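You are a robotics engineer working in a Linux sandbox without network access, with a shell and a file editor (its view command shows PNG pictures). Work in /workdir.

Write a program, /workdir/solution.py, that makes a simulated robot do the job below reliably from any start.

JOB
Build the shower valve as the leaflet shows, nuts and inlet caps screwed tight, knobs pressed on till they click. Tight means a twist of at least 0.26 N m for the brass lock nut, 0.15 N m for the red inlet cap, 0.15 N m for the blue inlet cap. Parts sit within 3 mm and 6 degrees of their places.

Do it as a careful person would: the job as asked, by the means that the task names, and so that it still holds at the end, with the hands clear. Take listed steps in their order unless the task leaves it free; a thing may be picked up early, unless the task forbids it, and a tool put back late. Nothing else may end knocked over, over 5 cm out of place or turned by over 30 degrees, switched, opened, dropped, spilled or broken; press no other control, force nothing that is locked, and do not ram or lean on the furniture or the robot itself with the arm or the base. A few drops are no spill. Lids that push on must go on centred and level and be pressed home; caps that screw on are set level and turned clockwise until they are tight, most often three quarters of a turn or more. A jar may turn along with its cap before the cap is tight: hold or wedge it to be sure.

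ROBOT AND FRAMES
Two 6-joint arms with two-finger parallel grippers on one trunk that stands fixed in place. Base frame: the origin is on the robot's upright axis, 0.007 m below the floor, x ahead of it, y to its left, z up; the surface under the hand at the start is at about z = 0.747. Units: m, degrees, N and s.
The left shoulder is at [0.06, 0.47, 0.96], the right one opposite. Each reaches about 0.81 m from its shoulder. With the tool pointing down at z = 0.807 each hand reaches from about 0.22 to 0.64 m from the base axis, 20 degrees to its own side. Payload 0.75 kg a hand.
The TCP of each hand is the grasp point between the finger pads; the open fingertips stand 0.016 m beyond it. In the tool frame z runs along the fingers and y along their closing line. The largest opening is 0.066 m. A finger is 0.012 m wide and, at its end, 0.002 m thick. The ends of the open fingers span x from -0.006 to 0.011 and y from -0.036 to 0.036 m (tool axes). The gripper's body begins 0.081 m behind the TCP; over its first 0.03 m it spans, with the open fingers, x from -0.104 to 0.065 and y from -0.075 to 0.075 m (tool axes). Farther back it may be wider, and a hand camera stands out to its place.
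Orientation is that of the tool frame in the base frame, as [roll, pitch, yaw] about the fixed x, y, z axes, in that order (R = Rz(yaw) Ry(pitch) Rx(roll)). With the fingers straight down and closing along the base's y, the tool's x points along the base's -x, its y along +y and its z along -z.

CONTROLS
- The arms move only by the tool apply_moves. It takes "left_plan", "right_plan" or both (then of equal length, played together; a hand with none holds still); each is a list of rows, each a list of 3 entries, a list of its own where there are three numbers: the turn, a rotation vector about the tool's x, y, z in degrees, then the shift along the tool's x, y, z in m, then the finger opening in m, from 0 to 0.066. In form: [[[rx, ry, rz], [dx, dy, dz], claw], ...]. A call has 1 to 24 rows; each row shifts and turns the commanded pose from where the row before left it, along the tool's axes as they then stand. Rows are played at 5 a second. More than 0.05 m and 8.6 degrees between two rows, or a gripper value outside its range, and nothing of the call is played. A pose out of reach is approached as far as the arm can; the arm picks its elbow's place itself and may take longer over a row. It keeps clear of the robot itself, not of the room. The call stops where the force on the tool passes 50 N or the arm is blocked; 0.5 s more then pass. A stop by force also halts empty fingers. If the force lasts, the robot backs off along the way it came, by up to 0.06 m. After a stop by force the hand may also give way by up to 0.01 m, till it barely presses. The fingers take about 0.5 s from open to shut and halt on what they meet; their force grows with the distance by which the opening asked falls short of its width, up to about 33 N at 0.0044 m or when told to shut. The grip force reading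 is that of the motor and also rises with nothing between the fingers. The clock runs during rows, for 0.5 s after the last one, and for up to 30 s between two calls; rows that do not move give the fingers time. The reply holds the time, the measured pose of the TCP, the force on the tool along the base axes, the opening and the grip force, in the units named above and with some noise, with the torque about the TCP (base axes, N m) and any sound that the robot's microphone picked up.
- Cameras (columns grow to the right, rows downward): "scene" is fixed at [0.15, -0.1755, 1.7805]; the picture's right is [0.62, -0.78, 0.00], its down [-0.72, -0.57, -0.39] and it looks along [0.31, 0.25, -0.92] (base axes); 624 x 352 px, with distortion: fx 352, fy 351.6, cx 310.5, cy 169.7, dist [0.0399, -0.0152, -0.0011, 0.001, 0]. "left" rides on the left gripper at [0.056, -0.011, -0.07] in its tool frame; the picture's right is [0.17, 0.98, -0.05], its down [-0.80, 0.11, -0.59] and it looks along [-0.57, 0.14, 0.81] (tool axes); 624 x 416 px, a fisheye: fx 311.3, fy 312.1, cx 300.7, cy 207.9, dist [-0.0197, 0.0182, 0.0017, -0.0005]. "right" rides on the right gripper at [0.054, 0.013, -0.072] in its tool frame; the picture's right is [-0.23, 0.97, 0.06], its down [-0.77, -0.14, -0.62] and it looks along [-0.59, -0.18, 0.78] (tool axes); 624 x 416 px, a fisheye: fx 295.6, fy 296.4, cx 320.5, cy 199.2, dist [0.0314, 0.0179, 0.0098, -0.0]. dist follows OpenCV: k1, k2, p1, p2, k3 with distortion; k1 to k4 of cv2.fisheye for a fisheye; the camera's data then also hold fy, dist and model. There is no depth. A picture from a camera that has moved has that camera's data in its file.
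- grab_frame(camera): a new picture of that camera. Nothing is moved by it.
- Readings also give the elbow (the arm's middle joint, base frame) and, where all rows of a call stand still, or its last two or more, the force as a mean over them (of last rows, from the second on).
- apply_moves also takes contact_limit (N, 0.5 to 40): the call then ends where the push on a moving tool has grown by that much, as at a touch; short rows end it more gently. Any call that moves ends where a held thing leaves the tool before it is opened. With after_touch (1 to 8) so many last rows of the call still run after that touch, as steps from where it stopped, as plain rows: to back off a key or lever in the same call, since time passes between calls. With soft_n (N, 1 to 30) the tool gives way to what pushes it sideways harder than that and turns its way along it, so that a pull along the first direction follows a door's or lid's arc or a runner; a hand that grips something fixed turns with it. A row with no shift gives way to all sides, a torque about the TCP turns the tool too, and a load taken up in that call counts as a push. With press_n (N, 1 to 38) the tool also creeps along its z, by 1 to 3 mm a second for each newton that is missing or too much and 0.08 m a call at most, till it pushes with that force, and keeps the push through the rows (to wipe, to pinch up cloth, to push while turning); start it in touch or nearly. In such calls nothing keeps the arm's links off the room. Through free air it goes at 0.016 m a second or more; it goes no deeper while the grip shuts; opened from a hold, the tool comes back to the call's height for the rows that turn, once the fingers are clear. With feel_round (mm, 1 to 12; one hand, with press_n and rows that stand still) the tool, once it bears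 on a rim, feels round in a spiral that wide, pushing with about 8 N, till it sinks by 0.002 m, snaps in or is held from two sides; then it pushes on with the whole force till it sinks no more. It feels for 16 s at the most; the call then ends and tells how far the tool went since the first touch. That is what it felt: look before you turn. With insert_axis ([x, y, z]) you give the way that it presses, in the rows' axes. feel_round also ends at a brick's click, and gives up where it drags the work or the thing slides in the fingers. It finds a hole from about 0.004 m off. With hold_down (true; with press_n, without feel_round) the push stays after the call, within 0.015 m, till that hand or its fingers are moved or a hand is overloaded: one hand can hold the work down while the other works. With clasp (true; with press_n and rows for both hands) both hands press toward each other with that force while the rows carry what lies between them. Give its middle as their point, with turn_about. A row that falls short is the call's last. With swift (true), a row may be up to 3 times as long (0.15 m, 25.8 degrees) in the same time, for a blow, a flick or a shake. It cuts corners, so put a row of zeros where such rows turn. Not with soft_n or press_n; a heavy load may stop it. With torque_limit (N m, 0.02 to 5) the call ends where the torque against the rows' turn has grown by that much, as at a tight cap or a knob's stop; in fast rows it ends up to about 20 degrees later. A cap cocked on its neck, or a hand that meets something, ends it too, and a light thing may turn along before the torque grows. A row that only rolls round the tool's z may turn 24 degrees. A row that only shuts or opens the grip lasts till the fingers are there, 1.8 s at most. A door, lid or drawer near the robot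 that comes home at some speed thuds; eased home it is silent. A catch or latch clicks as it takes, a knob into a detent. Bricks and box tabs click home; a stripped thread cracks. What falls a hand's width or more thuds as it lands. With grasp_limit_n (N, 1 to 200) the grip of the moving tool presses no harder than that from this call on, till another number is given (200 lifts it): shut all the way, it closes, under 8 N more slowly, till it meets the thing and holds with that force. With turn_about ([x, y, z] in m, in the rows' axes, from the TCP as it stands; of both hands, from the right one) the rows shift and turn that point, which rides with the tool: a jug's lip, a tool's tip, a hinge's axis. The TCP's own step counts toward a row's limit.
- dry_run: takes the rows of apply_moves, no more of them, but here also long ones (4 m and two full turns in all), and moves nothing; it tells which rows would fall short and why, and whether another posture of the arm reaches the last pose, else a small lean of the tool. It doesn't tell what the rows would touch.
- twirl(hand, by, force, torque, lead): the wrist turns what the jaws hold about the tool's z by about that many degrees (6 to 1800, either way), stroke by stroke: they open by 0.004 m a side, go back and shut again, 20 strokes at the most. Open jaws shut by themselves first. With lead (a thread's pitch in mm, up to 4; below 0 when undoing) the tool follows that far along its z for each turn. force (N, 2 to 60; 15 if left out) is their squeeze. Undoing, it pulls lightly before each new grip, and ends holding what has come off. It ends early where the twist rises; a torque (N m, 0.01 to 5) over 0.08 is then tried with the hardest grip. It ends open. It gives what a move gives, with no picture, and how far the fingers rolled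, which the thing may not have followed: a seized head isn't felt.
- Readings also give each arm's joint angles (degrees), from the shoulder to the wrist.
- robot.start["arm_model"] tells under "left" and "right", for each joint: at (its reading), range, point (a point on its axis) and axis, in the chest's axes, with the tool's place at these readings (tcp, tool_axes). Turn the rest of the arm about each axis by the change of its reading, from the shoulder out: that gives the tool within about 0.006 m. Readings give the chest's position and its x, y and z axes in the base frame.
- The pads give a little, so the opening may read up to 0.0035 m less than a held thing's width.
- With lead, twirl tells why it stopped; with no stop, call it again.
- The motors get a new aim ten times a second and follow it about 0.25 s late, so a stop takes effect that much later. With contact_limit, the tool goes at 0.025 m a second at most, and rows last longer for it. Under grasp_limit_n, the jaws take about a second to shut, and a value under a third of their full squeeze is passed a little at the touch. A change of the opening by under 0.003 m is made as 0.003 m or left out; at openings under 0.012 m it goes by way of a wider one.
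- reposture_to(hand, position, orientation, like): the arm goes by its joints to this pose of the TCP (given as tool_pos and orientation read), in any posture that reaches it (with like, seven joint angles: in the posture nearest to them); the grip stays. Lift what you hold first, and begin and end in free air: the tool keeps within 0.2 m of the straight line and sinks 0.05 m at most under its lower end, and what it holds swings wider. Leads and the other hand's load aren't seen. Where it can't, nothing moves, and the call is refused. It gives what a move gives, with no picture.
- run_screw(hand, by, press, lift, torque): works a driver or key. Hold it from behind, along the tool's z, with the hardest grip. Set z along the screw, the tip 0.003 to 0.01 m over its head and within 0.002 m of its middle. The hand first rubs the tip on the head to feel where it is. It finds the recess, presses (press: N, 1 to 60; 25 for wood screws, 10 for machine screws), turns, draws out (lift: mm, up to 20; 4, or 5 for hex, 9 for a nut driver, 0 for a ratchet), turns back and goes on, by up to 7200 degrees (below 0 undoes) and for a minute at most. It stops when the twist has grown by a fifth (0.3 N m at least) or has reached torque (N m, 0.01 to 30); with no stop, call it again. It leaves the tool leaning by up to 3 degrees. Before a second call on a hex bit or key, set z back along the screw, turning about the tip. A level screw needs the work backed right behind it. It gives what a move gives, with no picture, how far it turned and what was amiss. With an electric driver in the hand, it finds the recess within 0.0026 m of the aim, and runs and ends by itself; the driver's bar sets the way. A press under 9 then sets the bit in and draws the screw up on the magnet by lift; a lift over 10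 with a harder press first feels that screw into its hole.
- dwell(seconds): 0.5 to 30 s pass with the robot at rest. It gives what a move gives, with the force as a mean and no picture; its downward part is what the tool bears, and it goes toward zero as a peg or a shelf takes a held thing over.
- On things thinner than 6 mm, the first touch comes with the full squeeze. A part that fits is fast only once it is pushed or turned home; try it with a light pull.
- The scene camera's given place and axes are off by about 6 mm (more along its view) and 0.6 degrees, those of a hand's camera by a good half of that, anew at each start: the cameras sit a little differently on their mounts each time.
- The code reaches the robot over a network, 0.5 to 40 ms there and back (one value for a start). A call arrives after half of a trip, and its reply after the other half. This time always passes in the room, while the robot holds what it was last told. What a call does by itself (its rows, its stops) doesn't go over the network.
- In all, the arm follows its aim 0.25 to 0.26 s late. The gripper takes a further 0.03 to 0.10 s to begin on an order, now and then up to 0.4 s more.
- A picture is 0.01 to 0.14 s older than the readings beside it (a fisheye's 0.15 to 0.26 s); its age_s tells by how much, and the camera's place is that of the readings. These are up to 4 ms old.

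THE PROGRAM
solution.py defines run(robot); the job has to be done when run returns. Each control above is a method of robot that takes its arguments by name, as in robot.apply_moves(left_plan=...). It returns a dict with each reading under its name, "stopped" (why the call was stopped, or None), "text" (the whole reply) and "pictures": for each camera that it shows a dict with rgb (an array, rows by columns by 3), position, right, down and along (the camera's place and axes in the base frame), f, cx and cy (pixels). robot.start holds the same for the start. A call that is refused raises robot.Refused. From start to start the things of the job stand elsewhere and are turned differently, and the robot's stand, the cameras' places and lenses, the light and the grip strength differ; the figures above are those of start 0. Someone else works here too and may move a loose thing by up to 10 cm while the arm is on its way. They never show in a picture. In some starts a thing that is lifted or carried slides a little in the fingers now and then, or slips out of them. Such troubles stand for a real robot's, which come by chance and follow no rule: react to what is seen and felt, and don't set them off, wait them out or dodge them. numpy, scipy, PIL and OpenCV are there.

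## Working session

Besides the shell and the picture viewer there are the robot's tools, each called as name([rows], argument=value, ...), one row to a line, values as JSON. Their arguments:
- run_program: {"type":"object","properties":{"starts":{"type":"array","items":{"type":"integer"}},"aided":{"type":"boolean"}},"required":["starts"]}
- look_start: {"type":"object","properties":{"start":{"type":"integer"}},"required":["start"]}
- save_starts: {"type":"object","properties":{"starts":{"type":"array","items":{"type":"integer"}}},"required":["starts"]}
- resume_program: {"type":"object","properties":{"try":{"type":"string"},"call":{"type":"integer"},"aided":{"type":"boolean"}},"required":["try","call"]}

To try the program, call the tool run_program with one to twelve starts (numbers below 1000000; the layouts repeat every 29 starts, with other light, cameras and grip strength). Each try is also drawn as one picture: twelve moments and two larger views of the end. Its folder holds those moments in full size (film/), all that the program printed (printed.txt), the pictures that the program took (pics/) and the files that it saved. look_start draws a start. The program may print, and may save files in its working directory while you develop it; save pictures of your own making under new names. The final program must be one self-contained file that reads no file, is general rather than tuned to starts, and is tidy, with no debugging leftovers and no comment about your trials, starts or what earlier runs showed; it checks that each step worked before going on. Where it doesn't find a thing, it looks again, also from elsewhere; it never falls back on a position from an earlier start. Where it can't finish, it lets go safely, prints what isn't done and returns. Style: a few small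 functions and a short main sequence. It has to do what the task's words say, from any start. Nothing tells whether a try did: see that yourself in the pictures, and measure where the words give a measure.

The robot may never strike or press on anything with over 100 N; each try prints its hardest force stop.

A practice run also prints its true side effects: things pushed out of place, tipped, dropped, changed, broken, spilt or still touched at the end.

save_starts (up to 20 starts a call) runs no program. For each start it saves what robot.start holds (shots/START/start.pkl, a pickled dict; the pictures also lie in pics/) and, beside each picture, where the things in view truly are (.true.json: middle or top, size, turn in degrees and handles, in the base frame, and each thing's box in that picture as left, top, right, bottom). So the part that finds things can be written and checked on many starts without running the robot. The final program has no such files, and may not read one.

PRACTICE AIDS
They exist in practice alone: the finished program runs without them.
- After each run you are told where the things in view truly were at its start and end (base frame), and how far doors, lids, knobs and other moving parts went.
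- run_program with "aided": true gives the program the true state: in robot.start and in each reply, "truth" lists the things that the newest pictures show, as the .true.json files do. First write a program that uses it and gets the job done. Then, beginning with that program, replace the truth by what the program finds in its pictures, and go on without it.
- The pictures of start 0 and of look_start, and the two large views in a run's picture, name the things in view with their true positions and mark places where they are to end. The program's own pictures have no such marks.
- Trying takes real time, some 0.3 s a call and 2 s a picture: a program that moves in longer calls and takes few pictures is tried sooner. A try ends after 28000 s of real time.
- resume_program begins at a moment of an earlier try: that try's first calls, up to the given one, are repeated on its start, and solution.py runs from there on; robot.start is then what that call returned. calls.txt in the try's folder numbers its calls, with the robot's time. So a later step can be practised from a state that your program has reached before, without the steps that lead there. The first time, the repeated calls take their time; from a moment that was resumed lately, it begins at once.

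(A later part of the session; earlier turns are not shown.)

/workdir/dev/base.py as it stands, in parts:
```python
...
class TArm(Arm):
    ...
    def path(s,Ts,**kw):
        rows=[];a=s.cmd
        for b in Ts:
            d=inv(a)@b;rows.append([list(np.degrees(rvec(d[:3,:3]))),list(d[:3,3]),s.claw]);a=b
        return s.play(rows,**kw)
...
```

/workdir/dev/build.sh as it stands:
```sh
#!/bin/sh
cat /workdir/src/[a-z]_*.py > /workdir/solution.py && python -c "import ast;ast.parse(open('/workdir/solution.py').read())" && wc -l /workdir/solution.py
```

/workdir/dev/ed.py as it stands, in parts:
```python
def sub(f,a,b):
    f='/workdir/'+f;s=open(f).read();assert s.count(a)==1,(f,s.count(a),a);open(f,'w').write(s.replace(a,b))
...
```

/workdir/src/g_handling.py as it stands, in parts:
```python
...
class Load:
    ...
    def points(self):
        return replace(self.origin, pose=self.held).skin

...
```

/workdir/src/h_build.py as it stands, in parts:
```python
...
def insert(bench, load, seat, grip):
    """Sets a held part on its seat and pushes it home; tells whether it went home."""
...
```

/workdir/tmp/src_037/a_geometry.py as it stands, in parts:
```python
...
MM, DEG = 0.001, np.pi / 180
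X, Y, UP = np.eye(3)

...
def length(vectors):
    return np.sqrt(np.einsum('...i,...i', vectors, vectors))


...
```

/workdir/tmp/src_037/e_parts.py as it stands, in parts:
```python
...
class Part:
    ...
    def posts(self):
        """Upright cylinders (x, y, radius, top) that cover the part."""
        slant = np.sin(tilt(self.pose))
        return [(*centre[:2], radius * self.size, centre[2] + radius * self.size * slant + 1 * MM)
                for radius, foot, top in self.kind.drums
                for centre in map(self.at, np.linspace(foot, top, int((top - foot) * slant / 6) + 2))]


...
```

```bash
cd /workdir && cat src/f_bench.py src/g_handling.py
```

```text
# ---------------------------------------------------------------- the bench

KIT = {'left': {STRAINER: 2, RED_CAP: 1, BLUE_CAP: 1, FLOW: 2, THERMOSTAT: 1, NUT: 3, STOP_RING: 1},
       'right': {SLEEVE: 3, TRIM_RING: 3, FLOW_KNOB: 2, HEAT_KNOB: 1}}
STANDING = [np.eye(3)]
PROPPED = [turn(UP * yaw * DEG) @ turn(Y * 17 * DEG) for yaw in range(0, 360, 45)]
FALLEN = [turn(UP * yaw * DEG) @ turn(Y * np.pi / 2) for yaw in range(0, 360, 12)] + [turn(Y * np.pi)]


class Bench:
    """The hands, the body and what is known of the parts and of the free places on the table."""

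    def __init__(self, robot):
        self.hands = [Hand(robot, side) for side in SHOULDER]
        self.hand, self.body = self.hands[1], None
        self.loose, self.missing, self.failed_grips = [], [], []
        self.places = grid(0.6, 0.015) + [0.5, 0, 0]
        self.plain = np.zeros(len(self.places))

    @property
    def table(self):
        return self.body.pose[2, 3]

    @property
    def roof(self):
        """A height above everything that stands on the table."""
        return self.table + max(85, *(slab[5] for slab in self.body.slabs)) * self.body.size + 20 * MM

    def clearance(self, points, *ignored):
        """How far the points, coming down from above, stay from all but the ignored parts and their seats."""
        def counts(centre):
            return all(length(centre[:2] - part.middle[:2]) > 5 * MM for part in ignored)

        points = points[points[:, 2] < self.roof]
        local = carry(inverse(self.body.pose), points) / self.body.size
        slabs = [slab for slab in self.body.slabs if counts(self.body.spot(slab[:2], 0)[:3, 3])]
        slabs = np.array([PLATE, BLOCK] + slabs).T[..., None]
        gaps = [np.maximum(beside(local, slabs), local[:, 2] - slabs[5]) * self.body.size]
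        posts = np.array([post for part in self.loose if counts(part.middle) for post in part.posts])
        if len(posts):
            gaps += [np.maximum(length(points[:, :2] - posts[:, None, :2]) - posts[:, 2:3], points[:, 2] - posts[:, 3:])]
        return np.concatenate(gaps).min(initial=0.1)

    def park(self):
        self.hand.travel(pointing([0.3, 0.9 * SHOULDER[self.hand.side][1], 1.0], 0), 0.95)

    def use(self, hand):
        """Makes this the working hand, with the other one out of its way."""
        if hand is not self.hand:
            self.park()
        self.hand = hand

    def nearest_hand(self, point):
        return min(self.hands, key=lambda hand: length(point - SHOULDER[hand.side]) - 0.12 * (hand is self.hand))

    def go(self, pose, load=np.zeros((0, 3))):
        """Takes the hand, with the points of its load, over everything else to the pose."""
        points = np.r_[hull(OPEN), load]
        self.hand.travel(pose, self.roof - min((points @ end[2, :3]).min() for end in (self.hand.pose, pose)))

    def look_at(self, point, distance, yaw=0, lean=0):
        """A picture of a point from above everything else."""
        hand = self.hand
        poses = [vantage(hand, point, distance, hand.bearing(point) + share * yaw * DEG, more * DEG)
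                 for share in (1, 0.5, 0) for more in sorted(range(-30, 55, 5), key=lambda more: abs(more - lean))]
        poses = [nudged(pose, UP * max(0, self.roof - carry(pose, hull(OPEN))[:, 2].min())) for pose in poses]
        self.go(next(filter(hand.reaches, poses), hand.pose))
        if hand.claw not in (0, OPEN):
            hand.grip(OPEN)
        return hand.look()

    def lookout(self, tool, point, load=np.zeros((0, 3))):
        """The lowest free pose above a tool pose, and one beside it from which the camera faces the point."""
        points, camera = np.r_[hull(OPEN), load], tool @ self.hand.mount
        ray = camera[:3, :3] @ [0, -0.3, 1]
        for rise in np.arange(0.02, 0.2, 0.01):
            way = point - camera[:3, 3] - UP * rise
            aside = way - ray * way[2] / min(ray[2], -0.3)
            above, aside = nudged(tool, UP * rise), aside * [1, 1, 0]
            poses = [above] + list(itertools.takewhile(self.hand.reaches, line(above, nudged(above, aside))))
            if min(self.clearance(carry(pose, np.r_[points, hull(0)])) for pose in poses) > 13 * MM:
                break
        return above, poses[-1]

    def refit_body(self, view):
        """Corrects the body's pose by a view; tells whether the body is about where it was."""
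        def fit(edges, yaw, reach):
            guess = frame(at=pivot) @ frame(turn(UP * yaw * DEG)) @ frame(at=-pivot) @ level
            reaches = [each for each in (16, 12, 9, 7, 5, 4, 3, 2, 1.5) if each <= reach]
            pose, share, _ = fit_edges([view], guess, edges, reaches, [2 * MM] * 3 + [0.1 * DEG] * 2 + [1 * DEG])
            return share - abs(gap(pose, level)) @ [3, 3, 15, 0, 0, 0.6], pose

        level, pivot = nudged(self.body.pose, 0, swing(self.body.pose[:3, 2], UP)), view.tool[:3, 3]
        starts = [(0, 5)] + [(yaw, 16) for yaw in (0, -4, 4, -8, 8, -12)]
        merit, pose = fit(self.body.edges, *starts[0])
        if merit < 0.62:
            merit, pose = max((fit(self.body.all_edges, *start) for start in starts), key=lambda pair: pair[0])
        if merit > 0.3:
            self.body.pose = pose
        return merit > 0.3

    def seek_body(self):
        """Looks for the body anew, wherever it was moved to; tells whether it is found."""
        for yaw, lean in ((0, 10), (30, 20), (-30, 20)):
            view = self.look_at(self.body.pose[:3, 3], 0.33, yaw, lean)
            pose, share, _ = find_body(view, self.body, 0.15, np.arange(0, 360, 6) * DEG)
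            if share > 0.5:
                self.body.pose = nudged(pose, 0, swing(pose[:3, 2], UP))
                return True
        return False

    def scan(self, points, yaw=0):
        """Pictures of these points of the table."""
        views = [self.look_at(np.r_[point[:2], self.table], 0.28, yaw) for point in points]
        for view in views:
            self.plain = np.maximum(self.plain, view.plain_round(self.places + UP * self.table))
        return views

    def scan_side(self, yaw=0):
        """Pictures of the working hand's side of the table."""
        x, side = self.body.pose[0, 3], np.sign(SHOULDER[self.hand.side][1])
        return self.scan([(max(x + ahead, 0.24), side * aside) for ahead, aside in (
            (0.16, 0.04), (0.17, 0.23), (0.17, 0.43), (0.02, 0.42), (0.02, 0.21), (-0.13, 0.16), (-0.13, 0.38))], yaw)

    def spot_parts(self, views, wanted, rests):
        """The best new sightings of the wanted kinds, up to the wanted number of each."""
        found = []
        for kind in wanted:
            guesses = [part for view in views for part in sightings(view, kind, rests, self.body) if part.score > 0.45]
            found += [confirmed(part, views, self.body) for part in distinct(guesses, self.loose)[:14]]
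        found = distinct([part for part in found if part.score > 0.5], self.loose)
        return [part for kind, count in wanted.items() for part in [one for one in found if one.kind == kind][:count]]

    def examine(self, part):
        """The part as it shows from near by, in whichever way it rests there."""
        self.use(self.nearest_hand(part.middle))
        views = [self.look_at(part.middle, 0.2)]
        best = best_rest(part, views, self.body)
        if best.score < 0.72 or tilt(best.pose) > 5 * DEG:
            end_on = (np.arctan2(best.pose[1, 2], best.pose[0, 2]) - self.hand.bearing(part.middle)) / DEG % 180
            yaws = (end_on, end_on - 180) if abs(best.pose[2, 2]) < 0.5 else (60, -60)
            best = best_rest(part, views + [self.look_at(part.middle, 0.21, yaw, 25) for yaw in yaws], self.body)
        return best

    def searches(self, kind):
        """Sightings of a kind of part, looked for round where one was last seen and then all over the table."""
        for gone in [part for part in self.missing if part.kind == kind][::-1]:
            self.use(self.nearest_hand(gone.middle))
            heading = turn(UP * self.hand.bearing(gone.middle))
            views = self.scan(gone.middle + np.array([(-0.12, 0, 0), (-0.02, 0.08, 0), (-0.02, -0.08, 0)]) @ heading.T)
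            for rests in (STANDING, FALLEN):
                yield from self.spot_parts(views, {kind: 2}, rests)
        for yaw, hand in itertools.product((25, -35), sorted(self.hands, key=lambda hand: kind not in KIT[hand.side])):
            self.use(hand)
            views = self.scan_side(yaw)
            for rests in (STANDING, FALLEN):
                yield from self.spot_parts(views, {kind: 2}, rests)

    def known(self, kind):
        return [part for part in self.loose if part.kind == kind]

    def locate(self, kind):
        """A loose part of this kind, as it shows just now; the one that was handled or found last comes first."""
        for part in itertools.chain(self.known(kind)[:1], self.searches(kind)):
            seen, known = self.examine(part), part in self.loose
            if known:
                self.loose.remove(part)
            if seen.score > 0.58:
                self.loose.insert(0, seen)
            if seen.score > 0.58 and seen.kind == kind:
                return seen
            if known:
                self.missing.append(part)
        raise Trouble(f'no {kind.name} is found')

    def survey(self):
        """Finds the body, calibrates both hands on it, and notes the parts and the free places between them."""
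        sights = []
        for count, hand in enumerate(self.hands, 1):
            self.use(hand)
            self.body = self.body or first_sight(hand)
            calibrate(self.body, hand, self.hands[:count], sights)
        for hand in self.hands[::-1]:
            self.use(hand)
            self.loose += self.spot_parts(self.scan_side(), KIT[hand.side], STANDING)
        known = [part.middle for part in self.loose] + list(carry(self.body.pose, self.body.points * self.body.size))
        border = cv2.convexHull(np.float32(known)[:, :2].copy())
        inside = [cv2.pointPolygonTest(border, tuple(place[:2]), False) > 0 for place in self.places]
        self.places, self.plain = self.places[inside], self.plain[inside]

    def free_places(self, part, goal):
        """Looks over the middle of the table, and returns places to set a part down on its way to the goal."""
        self.scan([(0.38, 0), (0.48, -0.08), (0.48, 0.08)])
        room, found = np.hypot(part.kind.radius, part.kind.height / 3) * part.size + 6 * MM, []
        places = self.places[self.plain > room] + UP * (self.table + 3 * MM)
        for place in sorted(places, key=lambda place: length(place - part.middle) + 1.5 * length(place - goal.middle)):
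            if self.clearance(place[None], part) > room + 10 * MM and all(length(place - old) > 0.04 for old in found):
                found.append(place)
        return found[:10]


def best_rest(part, views, body):
    """The best fit to the views of a part of this shape that rests near its place, on any of its faces."""
    def judged(guess):
        fit = replace(guess, host=body).fitted(views, (8, 6, 4, 3, 2, 2), 6 * MM, 8 * DEG)
        scores = [fit.fitted([view], (3, 2, 1.5), 1 * MM, 1 * DEG).likeness(view)[0] for view in views]
        slant = tilt(fit.pose) / DEG
        oddness = 0.03 * (slant > 5) + 0.03 * (slant > 120) + 0.5 * (slant > 30 and body.buries(fit))
        return replace(fit, score=np.mean(scores) - oddness)

    ground = np.r_[part.middle[:2], body.pose[2, 3] + 5 * MM]
    guesses = [part] + [part.resting(rest, ground) for rest in STANDING + PROPPED + FALLEN]
    guesses = [guess.best_shift(views[0], views[0].camera, grid(20 * MM, 1 * MM)) for guess in guesses]
    best = ranked(map(judged, guesses[:2] + ranked(guesses[2:])[:13]))[0]
    reversed_ends = best.pose @ frame(turn(Y * np.pi), UP * best.kind.height * best.size)
    twins = [replace(best, kind=kind) for kinds in KIT.values() for kind in kinds if kind.drums == best.kind.drums]
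    return ranked([best, *map(judged, twins), judged(replace(best, pose=reversed_ends))])[0]


# ---------------------------------------------------------------- handling

GRIP_HEIGHT = {STRAINER: 33, RED_CAP: 11, BLUE_CAP: 11, FLOW: 46, THERMOSTAT: 46, NUT: 7.5, STOP_RING: 5, SLEEVE: 29,
               TRIM_RING: 4, FLOW_KNOB: 11, HEAT_KNOB: 14}
LEANS = np.array(sorted(range(-176, 181, 4), key=abs)) * DEG


@dataclass(frozen=True)
class Grip:
    """How the fingers hold a part: turned round its axis, and leaning against it."""
    yaw: float
    lean: float

    def tool(self, part):
        place = frame(turn(swing(UP, part.pose[:3, 2])), part.at(GRIP_HEIGHT[part.kind]))
        pose = place @ pointing(np.zeros(3), self.yaw, self.lean)
        contact = np.array([np.clip(3 - 8 * pose[2, 0], 0, 7), 0, 13]) * MM
        return pose @ frame(at=-contact)


def grip_width(part):
    return 2 * part.size * min(radius for radius, foot, _ in part.kind.drums if foot < GRIP_HEIGHT[part.kind])


def grip_opening(part):
    return round(min(OPEN, grip_width(part) + 12 * MM), 3)


def grip_cost(bench, hand, part, grip, *ignored):
    """What speaks against a grip: being out of reach, near the joints' ends or other things, or having failed."""
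    pose = grip.tool(part)
    if pose[2, 2] > -0.42 or abs(pose[2, 1]) > 0.4:
        return np.inf
    margins = hand.margins(pose) / [15, 18, 27, 15, 22, 15]
    if margins.min() < 0 or hand.margins(nudged(pose, UP * 0.03)).min() < -2:
        return np.inf
    margins = np.r_[margins, hand.leeway(pose) / (20 * MM)]
    shape = hull(grip_opening(part))
    points = carry(pose, shape)
    if (points[:, 2] - 0.15 * (FINGERTIP - shape[:, 2])).min() < min(part.skin[:, 2].min() - 4 * MM, bench.table):
        return np.inf
    joints, room = joints_for(hand.side, pose), bench.clearance(points, part, *ignored)
    if room < -5 * MM or margins.min() < 0:
        return np.inf
    failures = sum(length(gap(pose, failed) * np.repeat([30, 1.5], 3)) < 1 for failed in bench.failed_grips)
    return (np.sum(np.maximum(0, 1 - margins) ** 2) + 0.1 * abs(joints[[3, 5]]).sum() + 3 * abs(pose[2, 1])
            + 3 * max(0, 1 - room / (12 * MM)) ** 2 + 2 * (room < 3.5 * MM) + failures)


@dataclass
class Leg:
    """One carry of a part: to where, by which hand, and with which grips it is taken and set down."""
    cost: float = np.inf
    goal: Part = None
    hand: Hand = None
    taking: Grip = None
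    setting: Grip = None


def first_leg(bench, part, goal):
    """The start of the best way to a goal, if need be by stops that stand the part up or pass it to the other hand."""
    @cache
    def best_grip(hand, at, lean):
        grips = [Grip(hand.bearing(at.middle) + yaw * DEG, lean) for yaw in range(-180, 180, 10)]
        return min(((grip_cost(bench, hand, at, grip, part), grip) for grip in grips), key=lambda pair: pair[0])

    @cache
    def leg(start, end):
        best = Leg()
        for lean, hand in itertools.product(LEANS, bench.hands):
            slants = [abs(abs(lean) - tilt(at.pose)) for at in (start, end)]
            cost = sum(slants) + 0.3 * (hand is not bench.hand)
            if max(slants) < 66 * DEG and cost < best.cost and cost + best_grip(hand, start, lean)[0] < best.cost:
                (first, taking), (last, setting) = (best_grip(hand, at, lean) for at in (start, end))
                best = min(best, Leg(cost + first + last, end, hand, taking, setting), key=lambda way: way.cost)
        return best

    def total(way):
        return sum(leg(*pair).cost + 2 for pair in itertools.pairwise(way))

    ways = [(part, goal)]
    if total(ways[0]) > 6:
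        places = bench.free_places(part, goal)
        stands = [part.resting(np.eye(3), place) for place in places]
        ways += [(part, stand, goal) for stand in stands]
        if tilt(part.pose) > 45 * DEG and min(map(total, ways)) > 11:
            ways += [(part, part.resting(rest, place), stand, goal)
                     for place, stand in zip(places, stands) for rest in FALLEN[:-1:7]]
    way = min(ways, key=total)
    if total(way) == np.inf:
        raise Trouble(f'the {part.kind.name} cannot be reached')
    return leg(*way[:2])


def approach(bench, part, grip):
    """Takes the open hand to just above a part on the table, and returns the part as it shows from there."""
    above, aside = bench.lookout(grip.tool(part), part.middle)
    bench.go(aside)
    seen = part.refound(bench.hand.look(), 1 * DEG if tilt(part.pose) < 5 * DEG else 3 * DEG)
    if seen.score < 0.3:
        bench.failed_grips.append(grip.tool(part))
        raise Trouble(f'the {part.kind.name} no longer shows where it was')
    bench.hand.claw = grip_opening(part)
    bench.hand.settle(nudged(above, seen.middle - part.middle), 2 * MM, 2)
    return seen


def pick(bench, part, grip):
    """Picks a part up."""
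    hand, seen = bench.hand, approach(bench, part, grip)
    above, tool = hand.pose, grip.tool(seen)
    if hand.settle(tool) < 12 * MM:
        hand.grip(0)
    if hand.claw or not 0.5 * grip_width(part) < hand.reading('width') < 2 * part.kind.radius * part.size + 3 * MM:
        bench.failed_grips.append(tool)
        raise Trouble(f'the fingers have missed the {part.kind.name}')
    held = inverse(hand.pose) @ seen.pose
    held = nudged(held, 0, swing(held[:3, 2], held[:3, 2] * [1, 0, 1]))
    load = Load(bench, seen, grip, nudged(held, -Y * held[1, 3]))
    bench.loose.remove(part)
    hand.glide(above, step=0.01)
    load.inspect()
    return load


class Load:
    """A part in the working hand: where it was taken from, and its pose in the tool frame."""

    def __init__(self, bench, origin, grip, held):
        self.bench, self.hand, self.origin, self.grip, self.held = bench, bench.hand, origin, grip, held

    @property
    def part(self):
        return replace(self.origin, pose=self.hand.pose @ self.held, host=None)

    @property
    def points(self):
        return replace(self.origin, pose=self.held).skin

    def over(self, goal):
        return self.part.middle[2] - goal.middle[2]

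    def tool_for(self, goal, rise):
        """The tool pose that holds the part so high over a goal."""
        tool = self.grip.tool(goal)
        tool = nudged(tool, 0, swing((tool @ self.held)[:3, 2], goal.pose[:3, 2]))
        return nudged(tool, goal.pose[:3, 3] + UP * rise - (tool @ self.held)[:3, 3])

    def check(self):
        if self.hand.reading('width') < 3 * MM:
            self.bench.loose.insert(0, self.part)
            raise Trouble(f'the {self.origin.kind.name} has slipped out of the fingers')

    def inspect(self):
        """Looks how the part sits in the fingers, where it may have slid or swung; returns the rest of the picture."""
        view = self.hand.look()
        self.check()
        pads = frame(at=UP * FINGERTIP)
        poses = [view.tool @ pads @ frame(turn(Y * swung * DEG)) @ inverse(pads) @ self.held @ frame(at=UP * slid * MM)
                 for swung in range(-21, 22, 7) for slid in range(-20, 13, 4)]
        seen = replace(self.part, pose=view.tool @ self.held).refound(view, 3 * DEG, poses, 4 * MM)
        if seen.score > 0.45:
            self.held = inverse(view.tool) @ seen.pose
        view.blank(seen.skin)
        return view

    def carry_to(self, goal, grip):
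        """Takes the part to where the camera faces its goal, and looks."""
        self.grip = grip
        above, aside = self.bench.lookout(self.tool_for(goal, 0), goal.middle, self.points)
        self.bench.go(aside, self.points)
        view = self.inspect()
        self.hand.glide(above)
        return view

    def lower(self, goal, force, stir=0):
        """Lowers the part step by step; where it sticks, stirs it and pushes harder, up to the force or a click.

        Returns how far over the goal it has stayed.
        """
        push, self.hand.sounds = 0, ''
        while push <= force and self.over(goal) > -4 * MM and 'snap' not in self.hand.sounds:
            before = self.over(goal)
            pose = self.tool_for(goal, before - 5 * MM)
            radius = min(stir, 1 * MM + push * 0.15 * MM) * (push > 0 and before > 3 * MM)
            circle = [nudged(pose, radius * turn(UP * angle * DEG)[:, 0]) for angle in range(0, 361, 45) if radius]
            arrived = self.hand.move(*circle, pose, push=push, step=4 * MM, pause=2)
            self.check()
            if not arrived or self.hand.reading('wrist_force')[2] > 40:
                break
            gain = before - self.over(goal)
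            push = push + 5 if gain < 1.5 * MM else max(0, push - 5) if gain > 5 * MM else push
        short = self.over(goal)
        self.hand.relax()
        return short

    def release(self):
        """Opens the fingers, lifts them clear and returns the part as it was left."""
        part = self.part
        self.bench.loose.insert(0, part)
        self.hand.grip(grip_opening(part))
        self.hand.glide(nudged(self.hand.pose, UP * (part.skin[:, 2].max() + 0.03 - self.hand.pose[2, 3])), step=0.01)
        return part

    def set_down(self, goal, grip):
        self.carry_to(goal, grip)
        self.hand.settle(self.tool_for(goal, 14 * MM), 2 * MM)
        self.lower(replace(goal, pose=nudged(goal.pose, -UP * 6 * MM)), 0)
        self.release()
```

```bash
cd /workdir && cat src/h_build.py src/z_main.py
```

```text
# ---------------------------------------------------------------- the valve

@dataclass(frozen=True)
class Seat:
    """Where a part belongs: the heights of its foot (mm) on entering and at rest, and what makes it fast."""
    kind: Kind
    place: tuple
    entry: float
    height: float
    force: float
    twist: float = 0
    clicks: bool = False

    @property
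    def key(self):
        return self.kind, self.place

    def goal(self, body):
        return Part(self.kind, body.spot(self.place, body.fittings.get(self.key, self.height)), body.size, host=body)


LEAFLET = ([Seat(STRAINER, place, INLET_TOP, 13.5, 10) for place in INLETS]
           + [Seat(kind, place, 52.5, 36, 10, twist=0.15) for kind, place in zip((RED_CAP, BLUE_CAP), INLETS)]
           + [Seat(kind, place, BORE_TOP, 19, 25) for kind, place in zip((FLOW, THERMOSTAT, FLOW), BORES)]
           + [Seat(NUT, place, 80, 51.5, 10, twist=0.26) for place in BORES]
           + [Seat(STOP_RING, BORES[1], 92, 62.4, 20)]
           + [Seat(SLEEVE, place, 72, 34.4, 20) for place in BORES]
           + [Seat(TRIM_RING, place, 78, 56, 20) for place in BORES]
           + [Seat(kind, place, 92, 79.5, 20, clicks=True)
              for kind, place in zip((FLOW_KNOB, HEAT_KNOB, FLOW_KNOB), BORES)])
PITCH, THREAD, SNUG = 1.5, 5, 0.15


def insert(bench, load, seat, grip):
    """Sets a held part on its seat and pushes it home; tells whether it went home."""
    if not bench.refit_body(load.carry_to(seat.goal(bench.body), grip)):
        if not bench.seek_body():
            return False
        bench.refit_body(load.carry_to(seat.goal(bench.body), grip))
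    rise = (seat.entry + 6 - seat.height) * bench.body.size
    for extra in (0, 8, 8):
        load.hand.settle(load.tool_for(seat.goal(bench.body), rise + extra * MM), 2 * MM, 2)
        bench.refit_body(load.inspect())
        goal = seat.goal(bench.body)
        load.hand.settle(load.tool_for(goal, rise - 2 * MM))
        if load.lower(goal, seat.force, 3.5 * MM) < 4.5 * MM or 'snap' in load.hand.sounds:
            return True
    return False


def face_seat(bench, seat, grip):
    """A close view of a seat, with the body found in it, and a free pose above the seat."""
    for _ in range(2):
        goal = seat.goal(bench.body)
        above, aside = bench.lookout(grip.tool(goal), goal.middle)
        bench.hand.claw = OPEN
        bench.go(aside)
        view = bench.hand.look()
        if bench.refit_body(view) or not bench.seek_body():
            break
    return view, nudged(above, seat.goal(bench.body).middle - goal.middle)


def sits_right(bench, seat, grip):
    """Whether the part shows on its seat: close up, or else from both sides."""
    def shows(view):
        goal = seat.goal(bench.body)
        seen, ray = goal.refound(view, 2 * DEG), unit(goal.middle - view.camera[:3, 3])
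        miss = seen.middle - goal.middle
        return seen.score > 0.42 and length(miss - 0.7 * ray * (miss @ ray)) < 3.5 * MM

    def side_view(yaw):
        view = bench.look_at(seat.goal(bench.body).middle, 0.19, yaw, -10)
        bench.refit_body(view)
        return view

    return shows(face_seat(bench, seat, grip)[0]) or all(shows(side_view(yaw)) for yaw in (50, -50))


def press(bench, seat, grip):
    """Presses on a knob's top with the fingertips until it clicks."""
    hand, knob = bench.hand, seat.goal(bench.body)
    tool = grip.tool(knob)
    tip = np.array([np.clip(3.5 - 40 * tool[2, 0], *FINGER[0, :2]) * MM, 0, FINGERTIP])
    tool = nudged(tool, knob.at(knob.kind.height) - carry(tool, tip))
    hand.claw = 0.014
    bench.go(nudged(tool, UP * 0.02))
    hand.settle(nudged(tool, UP * 0.009))
    Load(bench, knob, grip, inverse(tool) @ knob.pose).lower(knob, 35)
    hand.glide(nudged(tool, UP * 0.02), step=0.01)
    if 'snap' not in hand.sounds:
        raise Trouble(f'the {seat.kind.name} does not click')


def stroke(bench, hand, part, lean):
    """The longest clockwise run of grips round a part, five degrees apart, that leave the arm room to work."""
    def roomy(grip):
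        return (hand.margins(grip.tool(part)) > [0, 5, 10, 0, 0, 0]).all() and grip_cost(bench, hand, part, grip) < 3.2

    grips = [Grip(hand.bearing(part.middle) + yaw * DEG, lean) for yaw in range(150, -151, -5)]
    return max((list(run) for free, run in itertools.groupby(grips, roomy) if free), key=len, default=[])


def best_stroke(bench, seat):
    """The hand and the grips with which a part is best turned."""
    part = replace(seat.goal(bench.body), pose=bench.body.spot(seat.place, seat.height - THREAD / 2))
    strokes = {(hand, lean): stroke(bench, hand, part, lean * DEG) for hand in bench.hands for lean in range(0, 56, 5)}
    ways = [way for way, grips in strokes.items() if grips]
    if not ways:
        raise Trouble(f'there is no room to turn the {seat.kind.name}')
    hand, lean = max(ways, key=lambda way: min(len(strokes[way]), 24) + 2 * (way[0] is bench.hand) - way[1] / 4)
    return hand, strokes[hand, lean]


class Wrench:
    """A hand whose open fingers have come down round a part that screws on."""

    def __init__(self, bench, seat):
        self.bench, self.seat, (self.hand, self.grips) = bench, seat, best_stroke(bench, seat)
        self.at = self.middle = len(self.grips) // 2
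        self.weight = 6
        bench.use(self.hand)
        _, above = face_seat(bench, seat, self.grips[self.at])
        self.hand.claw = grip_opening(self.part)
        for pose in (above, self.tool(self.at)):
            self.hand.settle(pose, 2 * MM, 2)

    @property
    def part(self):
        return self.seat.goal(self.bench.body)

    @property
    def way_home(self):
        return (SHOULDER[self.hand.side] - self.part.middle) * [1, 1, 0]

    def tool(self, index):
        return self.grips[index].tool(self.part)

    def swing_to(self, index, **options):
        way, self.at = range(self.at, index, 1 if index > self.at else -1), index
        self.hand.move(*map(self.tool, [*way[1:], index]), **options)

    def follow_body(self):
        """Finds the body anew; if it has turned along, it is held down harder from now on."""
        before = self.bench.body.pose
        if not self.bench.refit_body(self.hand.look()):
            raise Trouble('the valve body has shifted')
        if gap(before, self.bench.body.pose)[5] > 1.5 * DEG:
            self.weight = min(self.weight + 5, 16)

    def draw_body(self):
        """Slides the body a little toward the arm."""
        self.hand.grip(0)
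        self.hand.move(nudged(self.tool(self.at), 0.03 * unit(self.way_home)), push=2, step=3 * MM)
        self.hand.let_go()
        self.bench.seek_body()

    def advance(self, steps, push):
        """Turns the held part on and returns the twist, less what the friction of a slanting wrist may add."""
        if self.hand.reading('width') < 0.6 * grip_width(self.part):
            raise Trouble(f'the fingers are off the {self.seat.kind.name}')
        heights, seat = self.bench.body.fittings, self.seat
        heights[seat.key] = max(seat.height - THREAD, heights[seat.key] - PITCH * steps / 72)
        self.swing_to(self.at + steps, push=push, pause=2)
        grip = self.grips[self.at]
        slant = np.sin(grip.lean) * np.sin(grip.yaw - self.hand.bearing(self.part.middle))
        return self.hand.reading('moment')[2] - 0.3 * abs(slant)

    def twists(self):
        """Turns on and on, by short strokes and small steps once the part is snug, and tells each step's twist."""
        snug = False
        for _ in range(0, 400, np.clip(len(self.grips), 8, 20)):
            self.swing_to(max(0, self.middle - 3) * snug)
            self.follow_body()
            self.hand.settle(self.tool(self.at))
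            self.hand.grip(0)
            last, twists = len(self.grips) - 1, [0]
            while self.at < last:
                twists.append(self.advance(1, self.weight) if snug else self.advance(min(2, last - self.at), 3))
                yield twists[-1]
                if twists[-1] > SNUG:
                    snug, last = True, min(last, self.at + 4)
                    self.follow_body()
            snug = max(twists) > SNUG
            self.hand.relax()
            self.hand.grip(grip_opening(self.part))


def tighten(bench, seat):
    """Screws a part down until its twist is well over the one asked for, or has been over it several times."""
    wrench, proof = Wrench(bench, seat), 0
    for _ in range(2):
        if len(wrench.grips) < 10 and length(wrench.way_home) > 0.64:
            wrench.draw_body()
            wrench = Wrench(bench, seat)
    for twist in wrench.twists():
        proof += np.interp(twist - seat.twist, [0, 0.06, 0.21], [0, 0.1, 1])
        if proof >= 1:
            wrench.hand.let_go()
            face_seat(bench, seat, wrench.grips[wrench.middle])
            return
    raise Trouble(f'the {seat.kind.name} does not get tight')


def place(bench, seat):
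    """Brings a part one leg nearer to its seat; once it sits there, it counts as one of the body's fittings."""
    goal = seat.goal(bench.body)
    part = bench.locate(seat.kind)
    leg = first_leg(bench, part, goal)
    bench.use(leg.hand)
    load = pick(bench, part, leg.taking)
    if leg.goal is not goal:
        return load.set_down(leg.goal, leg.setting)
    if not insert(bench, load, seat, leg.setting):
        bench.failed_grips.append(leg.setting.tool(goal))
        load.set_down(load.origin, leg.taking)
        raise Trouble(f'the {seat.kind.name} does not go home')
    part = load.release()
    if not sits_right(bench, seat, leg.setting):
        raise Trouble(f'the {seat.kind.name} does not sit right')
    if seat.clicks and 'snap' not in bench.hand.sounds:
        press(bench, seat, leg.setting)
    bench.loose.remove(part)
    bench.body.fittings[seat.key] = seat.height


def allot(bench, seat):
    """Chooses among like parts, so that the seat farthest from their arm gets the one nearest to the other arm."""
    other, own = (SHOULDER[side] for side in sorted(KIT, key=lambda side: seat.kind in KIT[side]))
    seats = [each for each in LEAFLET if each.kind == seat.kind and each.key not in bench.body.fittings]
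    rank = sorted(seats, key=lambda each: -length(each.goal(bench.body).middle - own)).index(seat)
    chosen = sorted(bench.known(seat.kind), key=lambda part: length(part.middle - other))[:rank + 1][-1:]
    bench.loose.sort(key=lambda part: part not in chosen)


def mount(bench, seat):
    """One step of the leaflet, tried again where something goes wrong."""
    allot(bench, seat)
    for _ in range(10):
        try:
            if seat.key not in bench.body.fittings:
                place(bench, seat)
            if seat.key in bench.body.fittings:
                if seat.twist:
                    tighten(bench, seat)
                return
        except Trouble as trouble:
            print(f'Trying again: {trouble}.')
            bench.hand.let_go()
            bench.seek_body()
    raise Trouble(f'the {seat.kind.name} is not fitted')


def run(robot):
    bench, undone = Bench(robot), list(LEAFLET)
    try:
        bench.survey()
        while undone:
            mount(bench, undone[0])
            undone.pop(0)
    except Trouble as trouble:
        print(f'Stopped: {trouble}. Not done:', ', '.join(seat.kind.name for seat in undone))
    bench.park()
```

```bash
cd /workdir && awk 'length > 120 {print FILENAME": "FNR": "length}' src/*.py; ls runs/037_start45 | head -20; sed -n '1500,1503p' runs/037_start45/calls.txt | cut -c1-600; python -m pyflakes --version; df -h /workdir | tail -1; du -sh runs
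```

```text
src/f_bench.py: 41: 121
bodies.pks
calls.txt
dev.txt
film
film.png
fits.pks
log.pks
moves.pks
pics
printed.txt
seen
solution.py
state0.pks
state1.pks
state10.pks
state11.pks
state12.pks
state13.pks
state14.pks
state15.pks
1500 2035.8 s apply_moves
1501 2036.8 s dwell
1502 2036.8 s grab_frame
1503 2037.8 s apply_moves
/dev/vda        252G   14G   68G  18% /
13G	runs
python3.13: No module named pyflakes
```

```bash
cd /workdir && cat dev/wrap.py dev/full.py dev/ed.py; cat dev/lib.py
```

```text
"""development only: runs the real program with logging"""
import lib,traceback,functools,copy
from lib import *
U=np.array([MM,MM,MM,DEG,DEG,DEG])
exec(compile(open('/workdir/src/z_main.py').read(),'z_main','exec'),lib.__dict__)
def say(*a,end='\n'):
    with open('dev.txt','a') as f: print(*a,file=f,end=end)
def r1(x): return ','.join('%.1f'%v for v in np.atleast_1d(x))
def dump(name,e):
    with open(name+'.pks','ab') as f: pickle.dump(e,f)
def around(owner,name):
    def deco(w):
        old=getattr(owner,name)
        setattr(owner,name,lambda *a,**k:w(old,*a,**k))
    return deco
def call(s,n):
    if n.startswith('__'): raise AttributeError(n)
    if n=='Refused': return s.r.Refused
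    def f(**k):
        r=getattr(s.r,n)(**k);STATE['calls']+=1
        if n!='grab_frame': dump('moves',(STATE['calls'],n,k,{a:b for a,b in r.items() if a not in ('pictures','text','truth')}))
        if 'truth' in r: STATE['truth']=r['truth']
        if 'time' in r: STATE['time']=r['time']
        if n!='grab_frame' and (r.get('stopped') or r.get('heard')): say('   !#%d'%STATE['calls'],r.get('stopped') or '',r.get('heard') or '')
        if 'out of reach' in r['text']: say('   !#%d short'%STATE['calls'],[r[x][:70] for x in r if 'out of reach' in x])
        return r
    return f
Rec.__getattr__=call
def look(self):
    v=lib._look(self);v.index=STATE['calls'];os.makedirs('seen',exist_ok=True);cv2.imwrite(f'seen/{v.index}.bmp',np.ascontiguousarray(v.picture['rgb']))
    dump('log',dict(picture={k:x for k,x in v.picture.items() if k!='rgb'},side=self.side,joints=v.joints,opening=v.opening,offsets=self.offsets,mount=self.mount,given_mount=self.given_mount,tag=sys._getframe(1).f_code.co_name,truth=STATE.get('truth'),call=STATE['calls']))
    return v
Hand.look=look
@around(Part,'refound')
def _(old,p,v,*a):
    q=old(p,v,*a);who=sys._getframe(2).f_code.co_name
    dump('fits',dict(call=v.index,who=who,guess=p,fit=q))
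    say('  %s #%d'%(who[:4],v.index),r1((q.middle-p.middle)/MM),'t',r1(tilt(q.pose)/DEG),'s %.2f'%q.score,'w',r1(v.opening/MM));return q
@around(lib,'fit_edges')
def _(old,*a):
    r=old(*a);STATE['share']=max(STATE.get('share',0),r[1]);return r
@around(Bench,'refit_body')
def _(old,B,v):
    b=B.body.pose;STATE['share']=0;ok=old(B,v);dump('bodies',dict(call=v.index,before=b,body=B.body))
    if STATE.get('watch'): say('[b%s]'%r1((gap(B.body.pose,b)/U)[[0,1,5]]) if ok else '[bFAIL]',end=' ')
    else: say('      body',r1((gap(B.body.pose,b)/U)[[0,1,2,5]]),'%.2f'%STATE['share'],'' if ok else 'FAILED')
    return ok
@around(Bench,'seek_body')
def _(old,B):
    b=B.body.pose;STATE['share']=0;ok=old(B);dump('bodies',dict(call=STATE['calls'],before=b,body=B.body))
    say('  seek #%d'%STATE['calls'],r1((gap(B.body.pose,b)/U)[[0,1,2,5]]),'%.2f'%STATE['share'],'' if ok else 'FAILED');return ok
@around(Bench,'examine')
def _(old,B,p):
    q=old(B,p);dump('fits',dict(call=STATE['calls'],who='examine',guess=p,fit=q))
    say('  exam #%d'%STATE['calls'],r1((q.middle-p.middle)/MM),'t',r1(tilt(q.pose)/DEG),'s %.2f'%q.score,'at',r1(q.middle[:2]/MM),'low',r1((q.skin[:,2].min()-B.table)/MM));return q
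@around(Bench,'spot_parts')
def _(old,B,V,wanted,rests):
    r=old(B,V,wanted,rests);say('  spot #%d'%STATE['calls'],len(rests),[(p.kind.name[:6],round(float(p.score),2)) for p in r]);return r
@around(lib,'first_leg')
def _(old,B,p,goal):
    t=time.process_time();l=old(B,p,goal);h=l.hand;d=lambda x:length((x.middle-SHOULDER[h.side])[:2])
    say('  leg',h.side,'cost %.1f'%l.cost,'lean',round(l.taking.lean/DEG),'yaws',round((l.taking.yaw-h.bearing(p.middle))/DEG),round((l.setting.yaw-h.bearing(l.goal.middle))/DEG),'dist %.2f %.2f'%(d(p),d(l.goal)),'' if l.goal is goal else 'STOP '+r1(l.goal.middle/MM),'cpu %.1f'%(time.process_time()-t));return l
@around(Hand,'settle')
def _(old,h,pose,*a):
    ok=old(h,pose,*a)
    if ok>1.5*MM and not a and not STATE.get('watch'): say('      unsettled #%d'%STATE['calls'],r1(gap(h.pose,pose)[:3]/MM),'Fz',h.reading('wrist_force')[2])
    return ok
@around(Hand,'move')
def _(old,h,*a,**k):
    r=old(h,*a,**k)
    if STATE.get('watch') and k.get('push') is not None: say(STATE['watch'](h,a,k),end=' ')
    return r
@around(Load,'lower')
def _(old,l,goal,*a):
    STATE['watch']=lambda h,a,k:'%d:%s/%d'%(k['push'],r1((l.part.pose-goal.pose)[:3,3]/MM),h.reading('wrist_force')[2])
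    say('  lower #%d'%STATE['calls'],end=' ')
    try: return old(l,goal,*a)
    finally: STATE['watch']=None;say()
@around(lib,'best_stroke')
def _(old,B,seat):
    h,g=old(B,seat);say('  stroke',h.side,5*len(g)-5,'lean',round(g[0].lean/DEG),'dist %.3f'%length((seat.goal(B.body).middle-SHOULDER[h.side])[:2]));return h,g
@around(lib,'tighten')
def _(old,B,seat):
    STATE['watch']=lambda h,a,k:'%d:%.2f'%((np.arctan2(-h.pose[0,1],h.pose[1,1])-h.bearing(h.pose[:3,3]))/DEG%360,h.reading('moment')[2]) if k['push']!=2 else '|w%.1f f%d l%d|'%(h.reading('width')/MM,h.reading('wrist_force')[2],180-tilt(h.pose)/DEG)
    save(B,seat,'t')
    try: return old(B,seat)
    finally: STATE['watch']=None;say()
def save(B,seat,tag=''):
    Hand.__getstate__=lambda h:{k:v for k,v in h.__dict__.items() if k not in ('robot','reply')}
    i=LEAFLET.index(seat);pickle.dump((STATE['calls'],B),open(f'state{i}{tag}.pks','wb'))
    say('%d%s %s #%d t %d cpu %d'%(i,tag,seat.kind.name,STATE['calls'],STATE.get('time',0),time.process_time()))
@around(lib,'mount')
def _(old,B,seat):
    save(B,seat);return old(B,seat)
def both(*a): say('!!',*a);print(*a)
lib.print=both
def full(robot):
    try: lib.run(Rec(robot))
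    except Exception as e: say('CRASH',repr(e),[(os.path.basename(f.filename),f.lineno) for f in traceback.extract_tb(e.__traceback__) if 'src' in f.filename]);print('CRASH',repr(e))
    import resource;say('end #%d t %d cpu %d mem %d'%(STATE['calls'],STATE['time'],time.process_time(),resource.getrusage(0).ru_maxrss/1024))
def restore(robot,run,name):
    STATE['calls'],B=pickle.load(open(f'/workdir/runs/{run}_start{start_number()}/state{name}.pks','rb'));robot=Rec(robot)
    K={k.name:k for s in KIT.values() for k in s}
    for p in B.loose+B.missing: p.kind=K[p.kind.name]
    B.body.fittings={(K[k.name],p):z for (k,p),z in B.body.fittings.items()}
    for h in B.hands: h.robot,h.reply=robot,robot.start
    return B
import sys
sys.path.insert(0,'/workdir/dev')
import wrap
def run(robot):
    wrap.full(robot)
def sub(f,a,b):
    f='/workdir/'+f;s=open(f).read();assert s.count(a)==1,(f,s.count(a),a);open(f,'w').write(s.replace(a,b))
def between(f,a,b,new):
    f='/workdir/'+f;s=open(f).read();i=s.index(a);j=s.index(b,i+1) if b else len(s);open(f,'w').write(s[:i]+new+s[j:])
"""development only: loads the source pieces and records what a try sees"""
import glob,pickle,time,os,sys
os.environ.setdefault('OPENBLAS_NUM_THREADS','1')
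for _f in sorted(glob.glob('/workdir/src/[a-y]_*.py')): exec(compile(open(_f).read(),_f,'exec'))
cv2.setNumThreads(1)
np.set_printoptions(precision=2,suppress=True,linewidth=200)
LOG=[];STATE={'tag':'','calls':0}
def extra(r):
    return [l for l in r['text'].split('\n') if not l.startswith(('left_','right_','chest','time','left joints allow','right joints allow','stops so far'))]
class Rec:
    def __init__(s,robot): s.r=robot;s.start=robot.start;s.Refused=robot.Refused
    def __getattr__(s,n):
        def f(**k):
            r=getattr(s.r,n)(**k);STATE['calls']+=1
            if n!='grab_frame':
                with open('moves.pks','ab') as f: pickle.dump((STATE['calls'],n,k,{a:b for a,b in r.items() if a not in ('pictures','text','truth')}),f)
            if 'truth' in r: STATE['truth']=r['truth']
            if 'time' in r: STATE['time']=r['time']
            if n!='grab_frame' and extra(r): print('   #',STATE['calls'],' | '.join(extra(r)).replace('; the commanded pose is now the measured one','*'))
            return r
        return f
_look=Hand.look
def look(self,tag=None):
    v=_look(self);v.index=len(LOG)
    e=dict(picture=v.picture,side=self.side,joints=v.joints,opening=v.opening,offsets=self.offsets,mount=self.mount,given_mount=self.given_mount,tag=tag or STATE['tag'],truth=STATE.get('truth'),call=STATE['calls'],force=self.reading('wrist_force'))
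    with open('log.pks','ab') as f: pickle.dump(e,f)
    LOG.append(None)
    return v
Hand.look=look
def show(h,tag=''):
    t=h.pose
    print(tag,'#%d'%STATE['calls'],np.round(t[:3,3]*1000,1),'z',np.round(t[:2,2]/DEG,1),'yaw',round(np.arctan2(-t[1,0],-t[0,0])/DEG,1),'F',h.reading('wrist_force'),'M',h.reading('moment'),'w',h.reading('width'),h.reading('grip_force'))
class Fake:
    camera_at=Hand.camera_at
    def __init__(s,e): s.side,s.offsets,s.mount,s.given_mount=e['side'],e['offsets'],e['mount'],e['given_mount']
def entries(run,name='log'):
    with open(glob.glob(f'/workdir/runs/{run}/{name}.pks')[0],'rb') as f:
        while True:
            try: yield pickle.load(f)
            except EOFError: return
def views(run,which=None):
    out=[]
    for i,e in enumerate(entries(run)):
        if which is None or e['call'] in which:
            if 'rgb' not in e['picture']: e['picture']['rgb']=cv2.imread(f"/workdir/runs/{run}/seen/{e['call']}.bmp")
            v=HandView(e['picture'],Fake(e),e['joints'],e['opening']);v.e=e;v.index=i;v.tag=e['tag'];v.rgb=e['picture']['rgb'];out.append(v)
    return out
def start_number(): return int(os.getcwd().split('start')[-1].split('_')[0])
from tools import sheet,plot
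def setup(robot):
    c=pickle.load(open(f'/workdir/tmp/cal{start_number()}.pkl','rb'));robot=Rec(robot);hands=[]
    for side,(o,m,g) in zip(('left','right'),c['hands']):
        h=Hand.__new__(Hand);h.robot,h.side,h.reply=robot,side,robot.start
        h.offsets,h.mount,h.given_mount=o,m,g;h.senses=np.zeros(6);h.aim=aim_for(side,h.joints,h.senses,0);h.claw=OPEN;h.sounds='';hands.append(h)
    return robot,Body(*c['body']),*hands
def crop(v,p,half=60):
    u=v.pixels(carry(inverse(v.camera),p)).round().astype(int)
    return cv2.getRectSubPix(np.ascontiguousarray(v.picture['rgb']),(2*half+1,2*half+1),(float(u[0]),float(u[1])))
def overlay(v,things,centre=None,half=70,s=3,gamma=0.7):
    c=inverse(v.camera)
    if centre is None: centre=things[0].at(things[0].kind.height/2)
    u=v.pixels(carry(c,centre)).round()
    im=cv2.resize(crop(v,centre,half),None,fx=s,fy=s,interpolation=cv2.INTER_CUBIC);im=(255*(im/255)**gamma).astype(np.uint8)
    for t,col in zip(things,[(0,255,0),(0,255,255),(255,0,255)]*20):
        rel=c@t.pose;p,_=t.edges(inverse(rel)[:3,3])
        for q in (v.pixels(carry(rel,p))-u+half+0.5)*s-0.5:
            x,y=np.round(q).astype(int)
            if 0<=x<im.shape[1] and 0<=y<im.shape[0]: im[y,x]=col;im[y,x-1]=col
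    return im
def triangulate(obs,x0):
    r=least_squares(lambda x:np.concatenate([v.pixels(carry(inverse(v.camera),x))-u for v,u in obs]),x0);return r.x,abs(r.fun).max()
def surveyviews(s,run='014'):
    c=pickle.load(open(f'/workdir/tmp/cal{s}.pkl','rb'));V=[v for v in views(f'{run}_start{s}') if v.tag=='survey']
    for v in V: v.hand.offsets,v.hand.mount,_=c['hands'][v.hand.side=='right']
    return Body(*c['body']),V
Body.fittings={}
```

```bash
cd /workdir && python - <<'E'
import sys;sys.path.insert(0,'dev')
from ed import *
sub('src/f_bench.py','''        if len(posts):
            gaps += [np.maximum(length(points[:, :2] - posts[:, None, :2]) - posts[:, 2:3], points[:, 2] - posts[:, 3:])]
''','''        if len(posts):
            sideways = length(points[:, :2] - posts[:, None, :2]) - posts[:, 2:3]
            gaps.append(np.maximum(sideways, points[:, 2] - posts[:, 3:]))
''')
E
sh dev/build.sh && cp -r src tmp/src_039 && python - <<'E'
import ast,collections,re
s=open('/workdir/solution.py').read();t=ast.parse(s)
words=collections.Counter(re.findall(r'[A-Za-z_]\w*',s))
for n in ast.walk(t):
    names=[]
    if isinstance(n,(ast.FunctionDef,ast.ClassDef)): names=[n.name]
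    elif isinstance(n,ast.Name) and isinstance(n.ctx,ast.Store): names=[n.id]
    elif isinstance(n,ast.Attribute) and isinstance(n.ctx,ast.Store): names=[n.attr]
    for x in names:
        if words[x]<2: print('unused',x,n.lineno)
for f in ast.walk(t):
    if isinstance(f,ast.FunctionDef):
        used={n.id for n in ast.walk(f) if isinstance(n,ast.Name) and isinstance(n.ctx,ast.Load)}
        st={n.id for n in ast.walk(f) if isinstance(n,ast.Name) and isinstance(n.ctx,ast.Store)}|{a.arg for a in f.args.args}
        if st-used-{'_','self'}: print(f.name,st-used)
print(max(map(len,s.split('\n'))))
E
grep -n "open(\|pickle\|truth\|start [0-9]" solution.py
```

```text
1590 /workdir/solution.py
unused X 12
119
```

```bash
cd /workdir && sed -i 's/^X, Y, UP = np.eye(3)$/Y, UP = np.eye(3)[1:]/' src/a_geometry.py && echo "X=np.eye(3)[0]" >> dev/lib.py && sh dev/build.sh && rm -rf tmp/src_039 && cp -r src tmp/src_039 && python -c "import solution" && tail -3 dev/lib.py && rm -rf __pycache__
```

```text
1590 /workdir/solution.py
    return Body(*c['body']),V
Body.fittings={}
X=np.eye(3)[0]
```

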